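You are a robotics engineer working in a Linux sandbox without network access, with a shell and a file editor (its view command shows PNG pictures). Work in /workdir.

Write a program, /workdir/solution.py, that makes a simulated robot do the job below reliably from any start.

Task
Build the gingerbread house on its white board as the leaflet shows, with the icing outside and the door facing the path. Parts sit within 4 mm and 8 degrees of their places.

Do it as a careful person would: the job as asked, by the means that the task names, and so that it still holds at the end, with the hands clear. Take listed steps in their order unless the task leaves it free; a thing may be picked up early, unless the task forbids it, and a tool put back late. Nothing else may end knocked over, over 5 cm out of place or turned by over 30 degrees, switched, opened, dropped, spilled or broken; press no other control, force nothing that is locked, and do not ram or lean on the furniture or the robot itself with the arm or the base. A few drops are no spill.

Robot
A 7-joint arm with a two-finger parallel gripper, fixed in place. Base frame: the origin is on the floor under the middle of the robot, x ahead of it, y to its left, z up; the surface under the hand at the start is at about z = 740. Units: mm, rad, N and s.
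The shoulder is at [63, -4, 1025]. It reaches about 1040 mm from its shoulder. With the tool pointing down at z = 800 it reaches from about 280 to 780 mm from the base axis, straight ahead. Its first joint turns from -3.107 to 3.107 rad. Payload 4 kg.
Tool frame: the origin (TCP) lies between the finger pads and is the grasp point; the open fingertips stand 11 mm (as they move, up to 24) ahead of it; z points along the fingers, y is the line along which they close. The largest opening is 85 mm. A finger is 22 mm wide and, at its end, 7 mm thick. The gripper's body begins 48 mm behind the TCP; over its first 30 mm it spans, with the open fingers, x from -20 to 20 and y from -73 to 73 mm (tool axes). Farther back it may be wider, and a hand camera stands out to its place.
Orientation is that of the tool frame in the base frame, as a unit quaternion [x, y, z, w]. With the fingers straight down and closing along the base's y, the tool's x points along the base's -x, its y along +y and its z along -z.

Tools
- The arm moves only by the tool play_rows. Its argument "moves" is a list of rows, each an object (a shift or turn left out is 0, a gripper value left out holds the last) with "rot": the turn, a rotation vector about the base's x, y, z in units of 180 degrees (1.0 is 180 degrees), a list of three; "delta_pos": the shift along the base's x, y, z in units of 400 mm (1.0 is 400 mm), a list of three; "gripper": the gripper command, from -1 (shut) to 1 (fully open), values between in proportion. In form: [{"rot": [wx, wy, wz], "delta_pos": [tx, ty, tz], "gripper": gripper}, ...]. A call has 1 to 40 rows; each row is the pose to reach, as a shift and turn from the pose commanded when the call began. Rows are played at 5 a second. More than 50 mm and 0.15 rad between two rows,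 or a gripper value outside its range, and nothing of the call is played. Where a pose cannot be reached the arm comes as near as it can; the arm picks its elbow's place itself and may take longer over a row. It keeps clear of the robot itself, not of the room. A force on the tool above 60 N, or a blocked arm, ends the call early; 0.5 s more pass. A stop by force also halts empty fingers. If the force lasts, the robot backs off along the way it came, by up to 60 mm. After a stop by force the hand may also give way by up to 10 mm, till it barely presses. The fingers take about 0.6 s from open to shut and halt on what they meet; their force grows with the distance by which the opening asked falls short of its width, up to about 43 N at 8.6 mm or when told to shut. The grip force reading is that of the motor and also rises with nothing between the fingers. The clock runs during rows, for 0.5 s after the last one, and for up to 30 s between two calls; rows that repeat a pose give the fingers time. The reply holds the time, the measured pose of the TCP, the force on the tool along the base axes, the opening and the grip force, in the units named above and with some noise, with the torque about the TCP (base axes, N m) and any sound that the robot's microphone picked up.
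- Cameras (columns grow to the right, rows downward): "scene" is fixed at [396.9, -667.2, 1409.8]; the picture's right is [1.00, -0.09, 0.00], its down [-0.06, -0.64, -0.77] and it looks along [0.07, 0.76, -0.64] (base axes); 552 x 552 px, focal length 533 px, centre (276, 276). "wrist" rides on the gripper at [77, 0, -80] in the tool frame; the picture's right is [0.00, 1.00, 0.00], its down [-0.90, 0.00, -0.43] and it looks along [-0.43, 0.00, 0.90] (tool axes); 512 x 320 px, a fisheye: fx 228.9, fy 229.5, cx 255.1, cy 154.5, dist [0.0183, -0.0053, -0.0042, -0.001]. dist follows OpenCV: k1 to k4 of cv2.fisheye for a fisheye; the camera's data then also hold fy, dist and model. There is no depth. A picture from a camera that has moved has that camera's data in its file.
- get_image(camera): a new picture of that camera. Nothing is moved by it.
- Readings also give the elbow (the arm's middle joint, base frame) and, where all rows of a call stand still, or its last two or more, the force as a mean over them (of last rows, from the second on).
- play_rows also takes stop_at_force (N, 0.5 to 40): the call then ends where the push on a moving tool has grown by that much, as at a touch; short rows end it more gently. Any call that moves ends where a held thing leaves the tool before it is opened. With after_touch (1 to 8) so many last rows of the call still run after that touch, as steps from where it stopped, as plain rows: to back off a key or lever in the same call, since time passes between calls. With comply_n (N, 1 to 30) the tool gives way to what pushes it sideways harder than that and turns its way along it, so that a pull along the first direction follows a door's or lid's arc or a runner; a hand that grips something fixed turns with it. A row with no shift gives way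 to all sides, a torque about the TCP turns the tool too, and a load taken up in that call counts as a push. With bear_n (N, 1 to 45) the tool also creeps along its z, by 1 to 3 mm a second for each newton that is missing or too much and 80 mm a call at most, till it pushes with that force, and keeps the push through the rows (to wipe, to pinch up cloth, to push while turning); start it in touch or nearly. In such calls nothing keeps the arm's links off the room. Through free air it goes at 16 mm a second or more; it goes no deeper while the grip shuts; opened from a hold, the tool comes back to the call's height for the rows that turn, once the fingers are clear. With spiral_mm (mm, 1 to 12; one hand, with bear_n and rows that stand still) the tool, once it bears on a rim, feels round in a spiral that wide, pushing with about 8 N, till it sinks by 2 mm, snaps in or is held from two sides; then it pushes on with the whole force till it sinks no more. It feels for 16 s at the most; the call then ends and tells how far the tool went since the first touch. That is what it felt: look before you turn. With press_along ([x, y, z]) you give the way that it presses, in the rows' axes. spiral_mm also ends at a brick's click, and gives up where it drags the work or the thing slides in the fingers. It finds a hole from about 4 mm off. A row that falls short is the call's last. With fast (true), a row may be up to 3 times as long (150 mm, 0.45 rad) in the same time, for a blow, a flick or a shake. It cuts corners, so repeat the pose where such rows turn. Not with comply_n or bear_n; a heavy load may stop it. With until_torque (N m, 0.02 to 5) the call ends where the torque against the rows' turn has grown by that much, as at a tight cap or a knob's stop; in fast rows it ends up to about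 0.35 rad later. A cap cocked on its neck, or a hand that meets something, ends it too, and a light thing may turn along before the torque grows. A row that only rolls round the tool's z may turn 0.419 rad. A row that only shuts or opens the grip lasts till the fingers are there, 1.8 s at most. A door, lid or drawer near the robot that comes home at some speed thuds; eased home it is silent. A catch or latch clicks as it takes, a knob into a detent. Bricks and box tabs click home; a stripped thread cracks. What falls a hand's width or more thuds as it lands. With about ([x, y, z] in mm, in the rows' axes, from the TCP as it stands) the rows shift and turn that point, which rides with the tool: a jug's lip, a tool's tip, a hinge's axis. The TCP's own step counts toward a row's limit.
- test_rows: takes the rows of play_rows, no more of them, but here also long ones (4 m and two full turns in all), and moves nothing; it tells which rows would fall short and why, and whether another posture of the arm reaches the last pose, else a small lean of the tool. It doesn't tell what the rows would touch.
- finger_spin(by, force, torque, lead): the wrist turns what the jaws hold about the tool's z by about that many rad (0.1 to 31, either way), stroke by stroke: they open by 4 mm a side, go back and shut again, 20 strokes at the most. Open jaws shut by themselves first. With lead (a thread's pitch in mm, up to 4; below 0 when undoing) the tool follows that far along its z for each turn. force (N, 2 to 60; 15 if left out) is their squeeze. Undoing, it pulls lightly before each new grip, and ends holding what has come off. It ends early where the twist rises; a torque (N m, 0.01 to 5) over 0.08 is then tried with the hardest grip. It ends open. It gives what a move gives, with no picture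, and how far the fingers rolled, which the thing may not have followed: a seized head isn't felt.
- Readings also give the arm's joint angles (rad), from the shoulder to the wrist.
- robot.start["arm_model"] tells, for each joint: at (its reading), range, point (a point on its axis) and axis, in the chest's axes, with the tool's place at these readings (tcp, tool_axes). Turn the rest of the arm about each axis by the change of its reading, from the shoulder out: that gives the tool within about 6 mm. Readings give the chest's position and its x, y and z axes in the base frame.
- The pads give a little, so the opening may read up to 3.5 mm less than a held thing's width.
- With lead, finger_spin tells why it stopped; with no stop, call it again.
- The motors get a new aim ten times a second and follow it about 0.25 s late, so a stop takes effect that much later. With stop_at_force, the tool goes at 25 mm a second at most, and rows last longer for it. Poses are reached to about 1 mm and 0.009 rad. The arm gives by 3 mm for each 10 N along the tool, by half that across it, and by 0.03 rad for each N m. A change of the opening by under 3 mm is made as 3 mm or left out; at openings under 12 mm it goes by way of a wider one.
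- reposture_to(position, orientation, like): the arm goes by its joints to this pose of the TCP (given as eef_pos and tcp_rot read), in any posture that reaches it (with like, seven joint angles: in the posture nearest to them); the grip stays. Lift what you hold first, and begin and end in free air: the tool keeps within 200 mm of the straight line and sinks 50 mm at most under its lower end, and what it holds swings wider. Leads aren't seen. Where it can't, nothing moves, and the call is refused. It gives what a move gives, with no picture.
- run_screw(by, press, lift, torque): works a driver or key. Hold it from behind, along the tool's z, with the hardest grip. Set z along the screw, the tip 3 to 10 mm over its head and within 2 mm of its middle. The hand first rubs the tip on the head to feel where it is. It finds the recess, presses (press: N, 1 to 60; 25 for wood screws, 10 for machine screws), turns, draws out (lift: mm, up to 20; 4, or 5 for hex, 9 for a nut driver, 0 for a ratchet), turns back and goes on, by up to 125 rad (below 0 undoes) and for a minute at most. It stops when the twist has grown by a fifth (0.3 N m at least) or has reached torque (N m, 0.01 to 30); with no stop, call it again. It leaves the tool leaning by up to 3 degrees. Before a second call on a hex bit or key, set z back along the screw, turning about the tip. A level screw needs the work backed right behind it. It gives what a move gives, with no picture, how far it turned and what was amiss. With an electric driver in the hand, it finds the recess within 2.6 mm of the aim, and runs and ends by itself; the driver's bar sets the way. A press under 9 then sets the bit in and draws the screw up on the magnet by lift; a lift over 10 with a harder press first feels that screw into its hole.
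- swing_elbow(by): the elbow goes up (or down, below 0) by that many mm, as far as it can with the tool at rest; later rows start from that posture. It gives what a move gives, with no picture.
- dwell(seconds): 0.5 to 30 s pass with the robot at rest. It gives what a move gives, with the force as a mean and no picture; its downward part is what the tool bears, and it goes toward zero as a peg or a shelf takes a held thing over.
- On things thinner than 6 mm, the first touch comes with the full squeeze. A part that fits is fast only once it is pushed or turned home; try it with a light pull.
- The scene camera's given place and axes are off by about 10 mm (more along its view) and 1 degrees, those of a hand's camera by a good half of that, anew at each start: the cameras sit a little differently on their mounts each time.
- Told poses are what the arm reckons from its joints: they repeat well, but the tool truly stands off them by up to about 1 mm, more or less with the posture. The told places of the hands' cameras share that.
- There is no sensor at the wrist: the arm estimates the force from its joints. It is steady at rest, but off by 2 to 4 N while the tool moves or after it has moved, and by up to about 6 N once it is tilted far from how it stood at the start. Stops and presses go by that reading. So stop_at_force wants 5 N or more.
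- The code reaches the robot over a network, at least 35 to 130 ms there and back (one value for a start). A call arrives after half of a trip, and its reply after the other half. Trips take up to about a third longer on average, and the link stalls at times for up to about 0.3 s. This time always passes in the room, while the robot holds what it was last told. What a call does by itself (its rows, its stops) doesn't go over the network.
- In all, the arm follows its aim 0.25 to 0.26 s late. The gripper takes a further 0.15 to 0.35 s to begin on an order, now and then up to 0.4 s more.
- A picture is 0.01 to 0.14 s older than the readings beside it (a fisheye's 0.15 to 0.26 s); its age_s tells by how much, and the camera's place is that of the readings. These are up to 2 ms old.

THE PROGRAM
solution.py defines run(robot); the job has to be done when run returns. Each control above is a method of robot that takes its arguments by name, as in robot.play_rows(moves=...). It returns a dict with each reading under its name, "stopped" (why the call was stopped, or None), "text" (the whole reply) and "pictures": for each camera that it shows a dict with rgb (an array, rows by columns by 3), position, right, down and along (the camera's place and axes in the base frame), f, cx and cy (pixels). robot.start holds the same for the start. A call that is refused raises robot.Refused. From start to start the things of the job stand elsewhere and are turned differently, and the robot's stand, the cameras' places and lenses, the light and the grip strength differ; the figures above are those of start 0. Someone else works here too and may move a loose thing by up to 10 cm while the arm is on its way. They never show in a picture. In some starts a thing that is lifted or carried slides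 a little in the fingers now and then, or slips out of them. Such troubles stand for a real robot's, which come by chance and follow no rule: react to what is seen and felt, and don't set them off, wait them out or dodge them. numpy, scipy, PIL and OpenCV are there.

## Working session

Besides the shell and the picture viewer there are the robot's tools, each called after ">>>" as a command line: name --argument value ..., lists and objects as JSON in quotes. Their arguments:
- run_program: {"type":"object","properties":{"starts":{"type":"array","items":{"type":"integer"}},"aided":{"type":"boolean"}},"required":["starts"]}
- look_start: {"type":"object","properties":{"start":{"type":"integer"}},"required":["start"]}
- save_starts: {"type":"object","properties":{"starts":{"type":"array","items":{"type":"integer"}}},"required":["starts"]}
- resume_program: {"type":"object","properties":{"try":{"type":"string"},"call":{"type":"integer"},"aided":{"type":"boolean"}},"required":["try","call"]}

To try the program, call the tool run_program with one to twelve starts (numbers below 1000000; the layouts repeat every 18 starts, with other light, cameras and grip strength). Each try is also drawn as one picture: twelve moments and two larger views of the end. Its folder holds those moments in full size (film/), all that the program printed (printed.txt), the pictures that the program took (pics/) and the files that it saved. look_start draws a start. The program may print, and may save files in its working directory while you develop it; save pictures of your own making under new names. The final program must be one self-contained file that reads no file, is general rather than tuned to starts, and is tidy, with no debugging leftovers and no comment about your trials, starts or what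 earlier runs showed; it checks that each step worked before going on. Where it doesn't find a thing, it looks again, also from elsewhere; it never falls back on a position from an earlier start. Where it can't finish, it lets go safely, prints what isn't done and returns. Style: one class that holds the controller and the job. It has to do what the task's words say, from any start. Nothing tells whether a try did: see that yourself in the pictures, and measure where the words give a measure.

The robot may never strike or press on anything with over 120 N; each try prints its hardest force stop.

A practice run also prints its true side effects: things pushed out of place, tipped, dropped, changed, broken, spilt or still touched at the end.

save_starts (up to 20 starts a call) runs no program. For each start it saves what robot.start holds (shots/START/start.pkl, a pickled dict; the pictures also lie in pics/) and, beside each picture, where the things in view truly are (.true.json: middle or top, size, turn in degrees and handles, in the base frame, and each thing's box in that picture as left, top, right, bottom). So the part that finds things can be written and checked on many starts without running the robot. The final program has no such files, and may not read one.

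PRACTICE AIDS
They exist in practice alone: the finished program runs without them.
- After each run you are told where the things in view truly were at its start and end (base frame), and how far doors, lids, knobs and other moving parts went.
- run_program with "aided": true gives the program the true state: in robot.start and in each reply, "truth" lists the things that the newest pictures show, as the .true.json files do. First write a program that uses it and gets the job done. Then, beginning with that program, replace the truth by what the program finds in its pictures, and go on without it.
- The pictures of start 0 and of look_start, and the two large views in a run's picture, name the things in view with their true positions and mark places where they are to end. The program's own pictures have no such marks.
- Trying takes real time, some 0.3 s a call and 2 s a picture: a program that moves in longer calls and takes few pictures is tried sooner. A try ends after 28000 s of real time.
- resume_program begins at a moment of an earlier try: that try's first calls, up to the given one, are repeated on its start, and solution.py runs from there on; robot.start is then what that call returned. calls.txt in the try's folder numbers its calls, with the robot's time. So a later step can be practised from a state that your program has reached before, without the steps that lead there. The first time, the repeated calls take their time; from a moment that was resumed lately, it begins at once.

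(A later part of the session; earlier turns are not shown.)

View /workdir/v/s135.png

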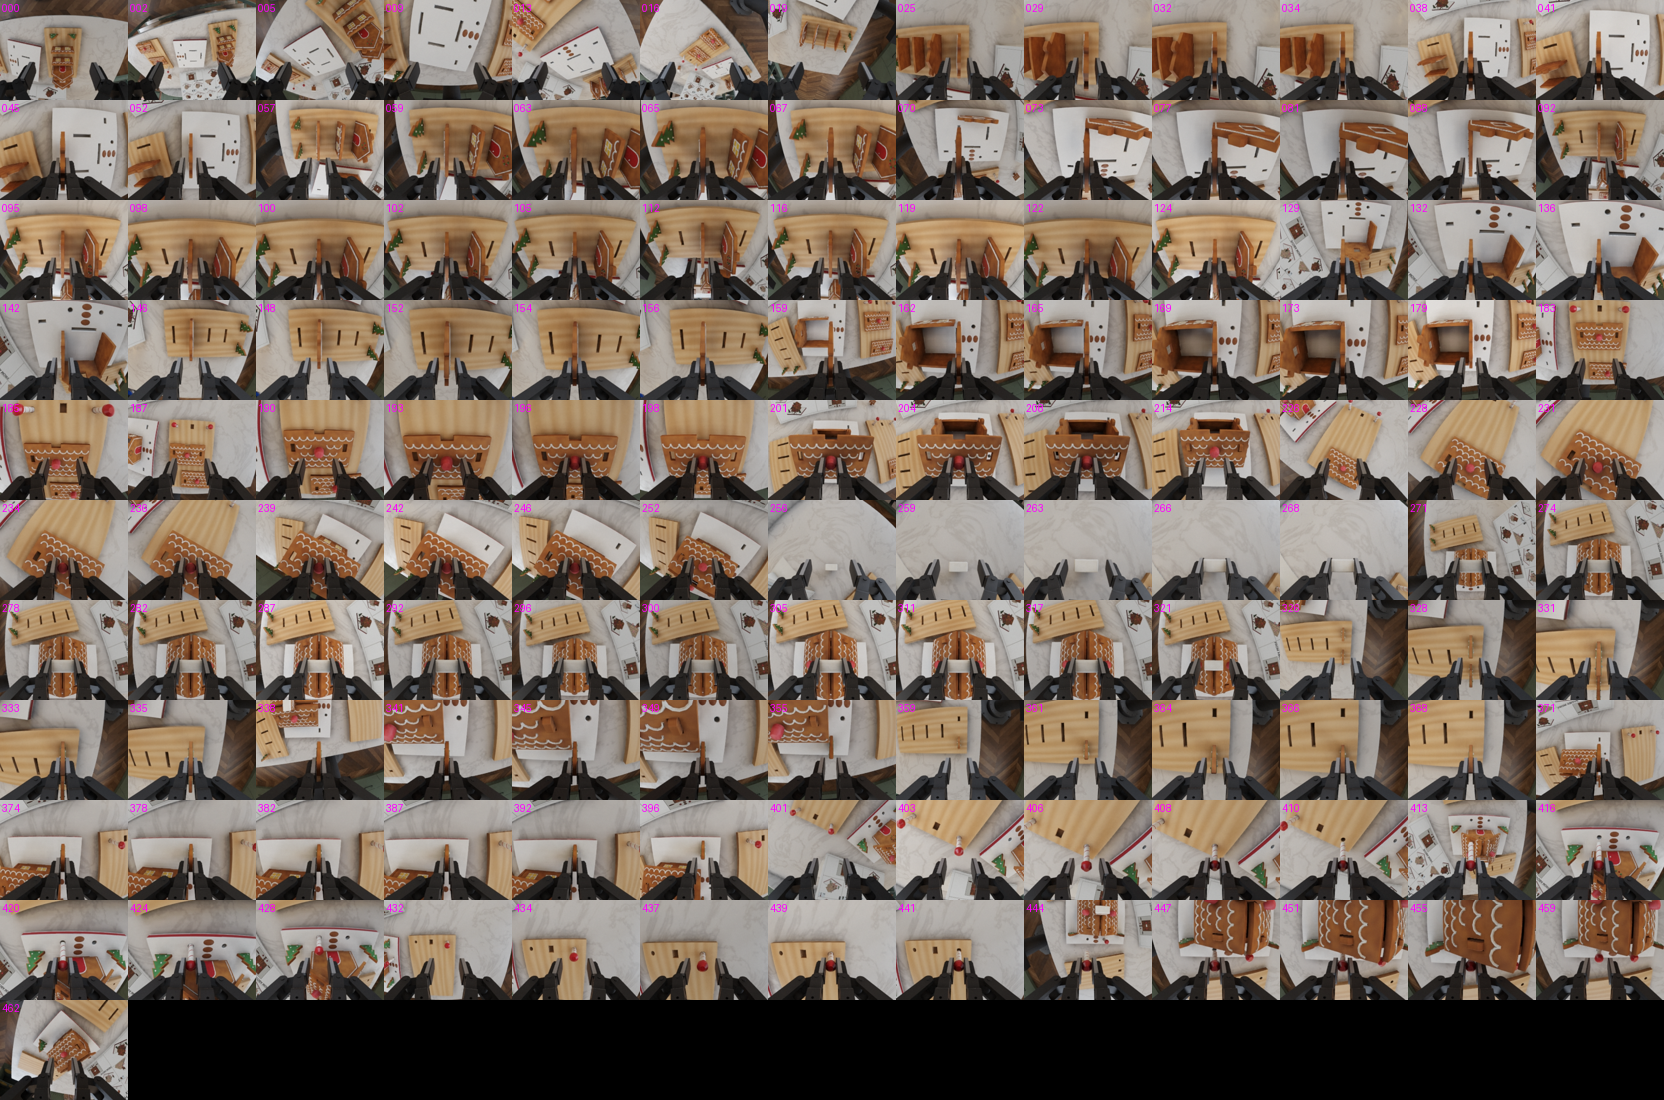

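View /workdir/v/s140.png

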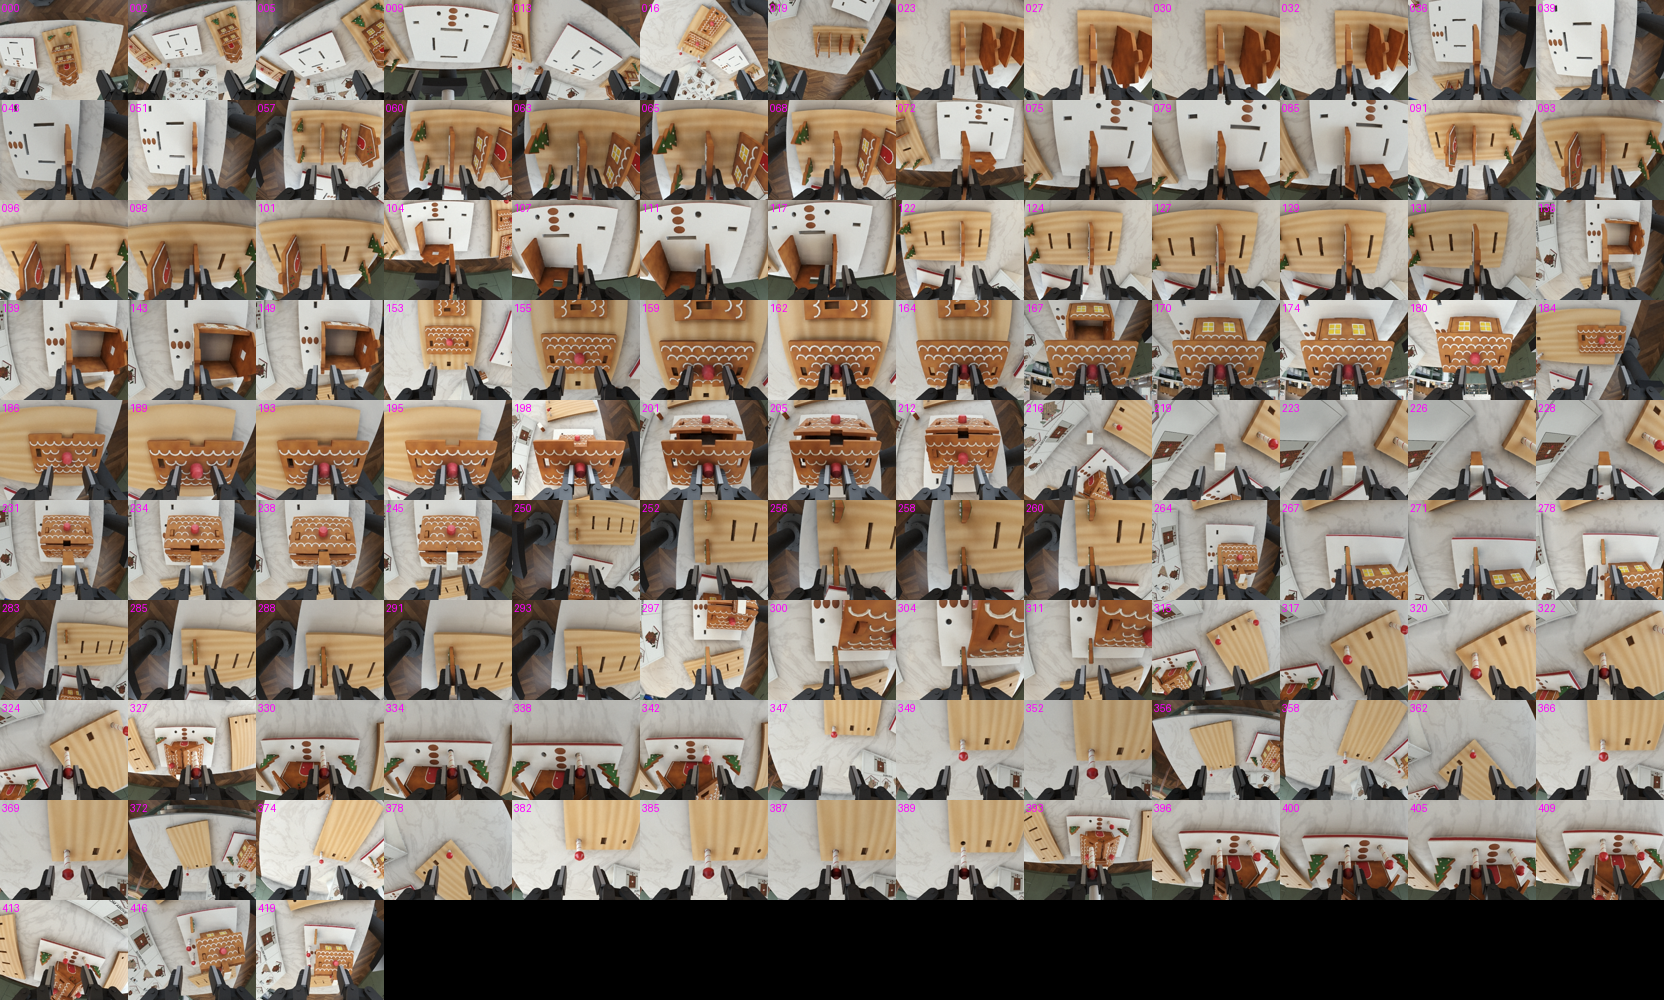

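View /workdir/v/s142.png

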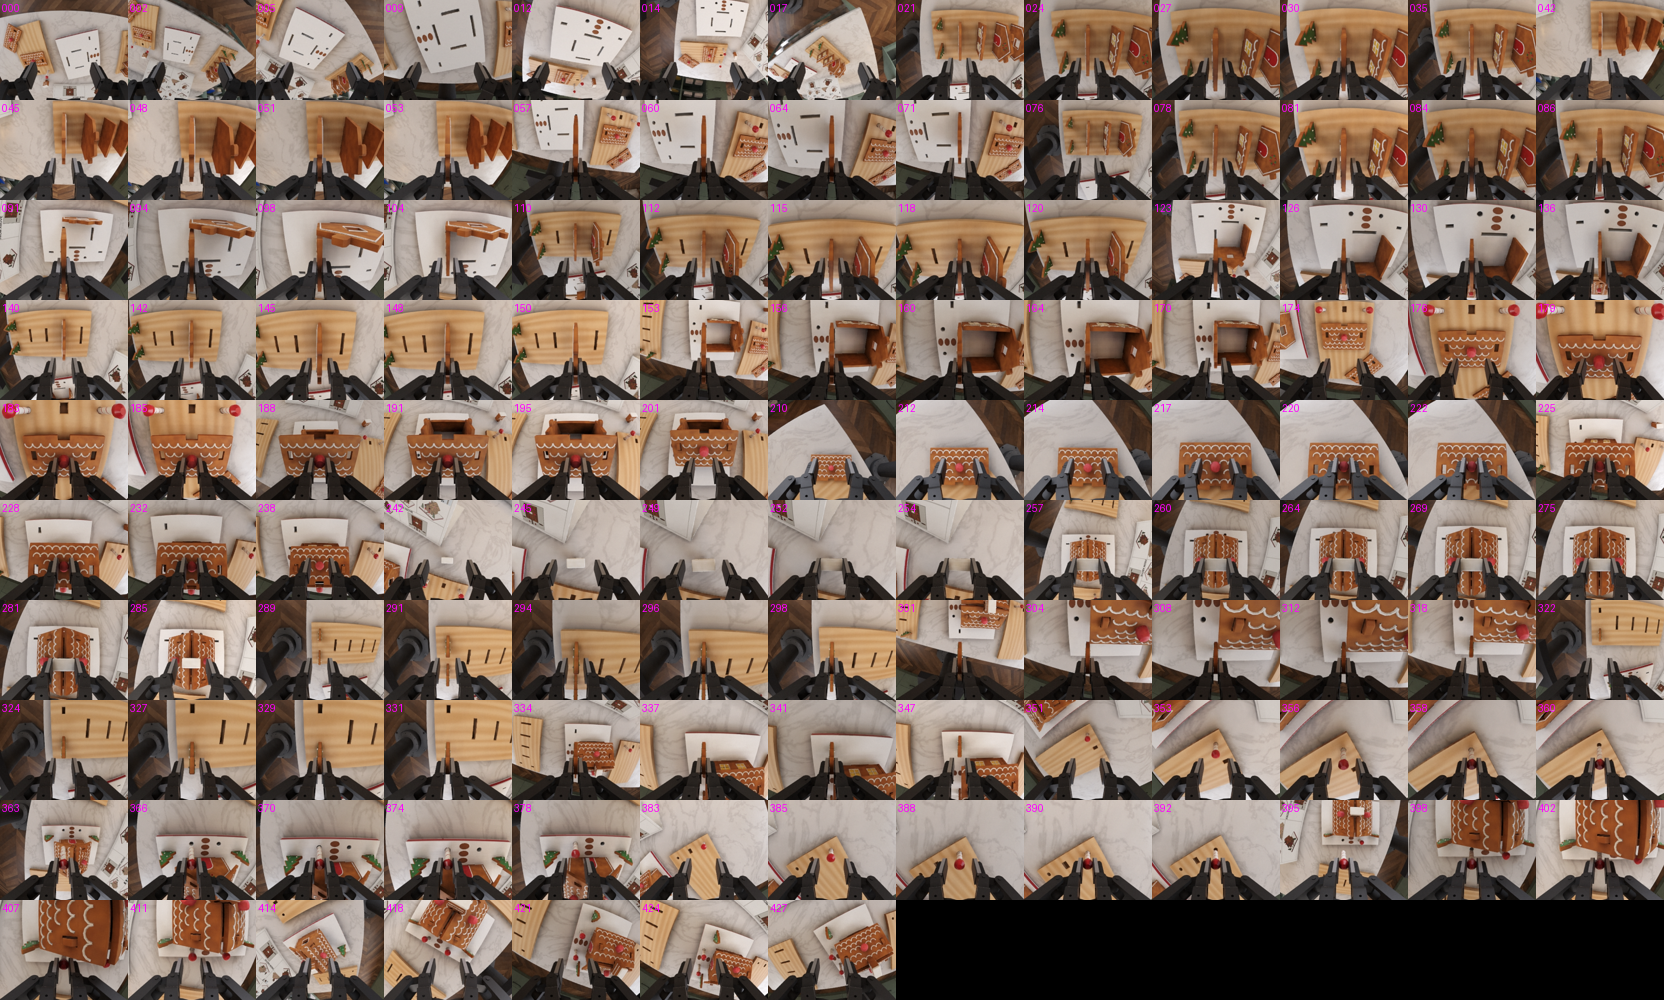

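```bash
cd /workdir; cat > chk67.py <<'EOF'
import numpy as np
D={134:"617 65 82;G 546 75 -98;D 652 59 81;W 591 16 -9;R 605 109 172;T 657 -42 81;S 691 17 0;R 593 25 -8;T 686 155 -98;S 701 89 0;C 599 67 82",
135:"659 48 -13;G 675 118 167;D 652 14 -13;R 623 76 -103;T 745 -27 -12;S 677 -38 0;W 613 77 -103;R 705 57 77;T 551 16 -12;S 607 -21 0;C 664 66 -13",
136:"534 77 -5;G 540 148 175;D 532 42 -5;W 484 100 -95;R 494 99 -95;T 431 30 -5;S 563 -5 0;R 578 92 85;T 628 14 -5;S 491 0 0;C 536 96 -5",
137:"509 105 105;G 440 86 -75;D 543 113 105;R 481 141 -165;T 537 215 106;S 576 160 0;W 479 150 -165;R 502 59 15;T 587 23 106;S 595 90 0;C 491 100 105",
138:"682 125 166;G 665 55 -14;D 691 159 166;R 637 117 -104;T 791 154 166;S 736 194 0;W 627 120 -104;R 719 97 76;T 599 201 166;S 666 211 0;C 678 108 -14",
139:"586 123 -9;G 597 193 171;D 580 88 -9;R 547 147 -99;T 675 53 -10;S 608 38 0;W 538 149 -100;R 631 134 81;T 480 84 -9;S 537 50 0;C 589 140 171",
140:"532 -1 87;G 461 2 -93;D 567 -4 87;W 512 -52 -3;R 512 -43 -3;T 592 95 88;S 611 -42 0;R 516 41 177;T 582 -104 87;S 614 31 0;C 514 -1 -93",
141:"654 -10 -3;G 659 62 177;D 652 -45 -4;W 604 11 -93;R 613 12 -94;T 750 -70 -4;R 697 6 86;T 553 -59 -4;C 655 9 -4",
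142:"636 -6 -165;G 655 -74 15;D 627 29 -165;W 590 -36 -75;R 600 -34 -75;T 526 21 -165;S 580 62 0;W 690 -10 105;R 682 -12 105;T 717 73 -165;S 650 81 0;C 641 -24 -165",
143:"602 110 -107;G 671 89 73;D 569 120 -107;W 635 154 164;R 632 145 163;T 579 220 -107;S 537 168 0;R 608 64 -17;T 521 31 -107;S 515 99 0;C 620 104 -107",
144:"532 155 55;G 473 195 -125;D 561 134 55;R 541 199 145;T 521 43 55;S 577 79 0;R 493 130 -35;T 634 205 55;S 618 139 0;C 517 165 -125",
145:"508 170 103;G 439 153 -77;D 542 178 103;R 501 125 13;T 539 278 103;S 594 153 0;W 479 216 -167;R 481 207 -167;T 584 86 103;S 578 223 0;C 491 166 -77"}
E=dict(G=(0,71.3,180),D=(0,-35.4,0),W=(51.4,17.7,90),R=(42,18,90),T=(98.6,-54.7,0),S=(35.9,-79.7,0),C=(0,18,0))
for s,t in D.items():
    b,*ps=t.split(';'); bx,by,B=map(float,b.split()); c,n=np.cos(np.radians(B)),np.sin(np.radians(B)); d=[];a=[]
    for p in ps:
        k,x,y,w=p.split(); x,y,w=float(x)-bx,float(y)-by,float(w); u,v=c*x+n*y,-n*x+c*y; ex,ey,ew=E[k]
        d.append(np.hypot(abs(u)-ex,v-ey)); ew*=np.sign(u) if k in'WR' else 1; m=180 if k in'CT' else 360
        if k!='S': a.append(abs((w-B-ew+m/2)%m-m/2))
    print(s,len(ps),'max mm %.1f'%max(d),'max deg',max(a))
EOF
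python chk67.py; cmp solution.py final.py && cmp solution.py runs/067_start145/solution.py && echo "final file is the one tried"
```

```text
134 10 max mm 1.8 max deg 1.0
135 10 max mm 2.3 max deg 1.0
136 10 max mm 1.2 max deg 0.0
137 10 max mm 1.2 max deg 1.0
138 10 max mm 1.1 max deg 0.0
139 10 max mm 1.2 max deg 1.0
140 10 max mm 1.8 max deg 1.0
141 8 max mm 1.8 max deg 1.0
142 11 max mm 1.0 max deg 0.0
143 10 max mm 1.2 max deg 1.0
144 9 max mm 1.1 max deg 0.0
145 10 max mm 1.1 max deg 0.0
final file is the one tried
```

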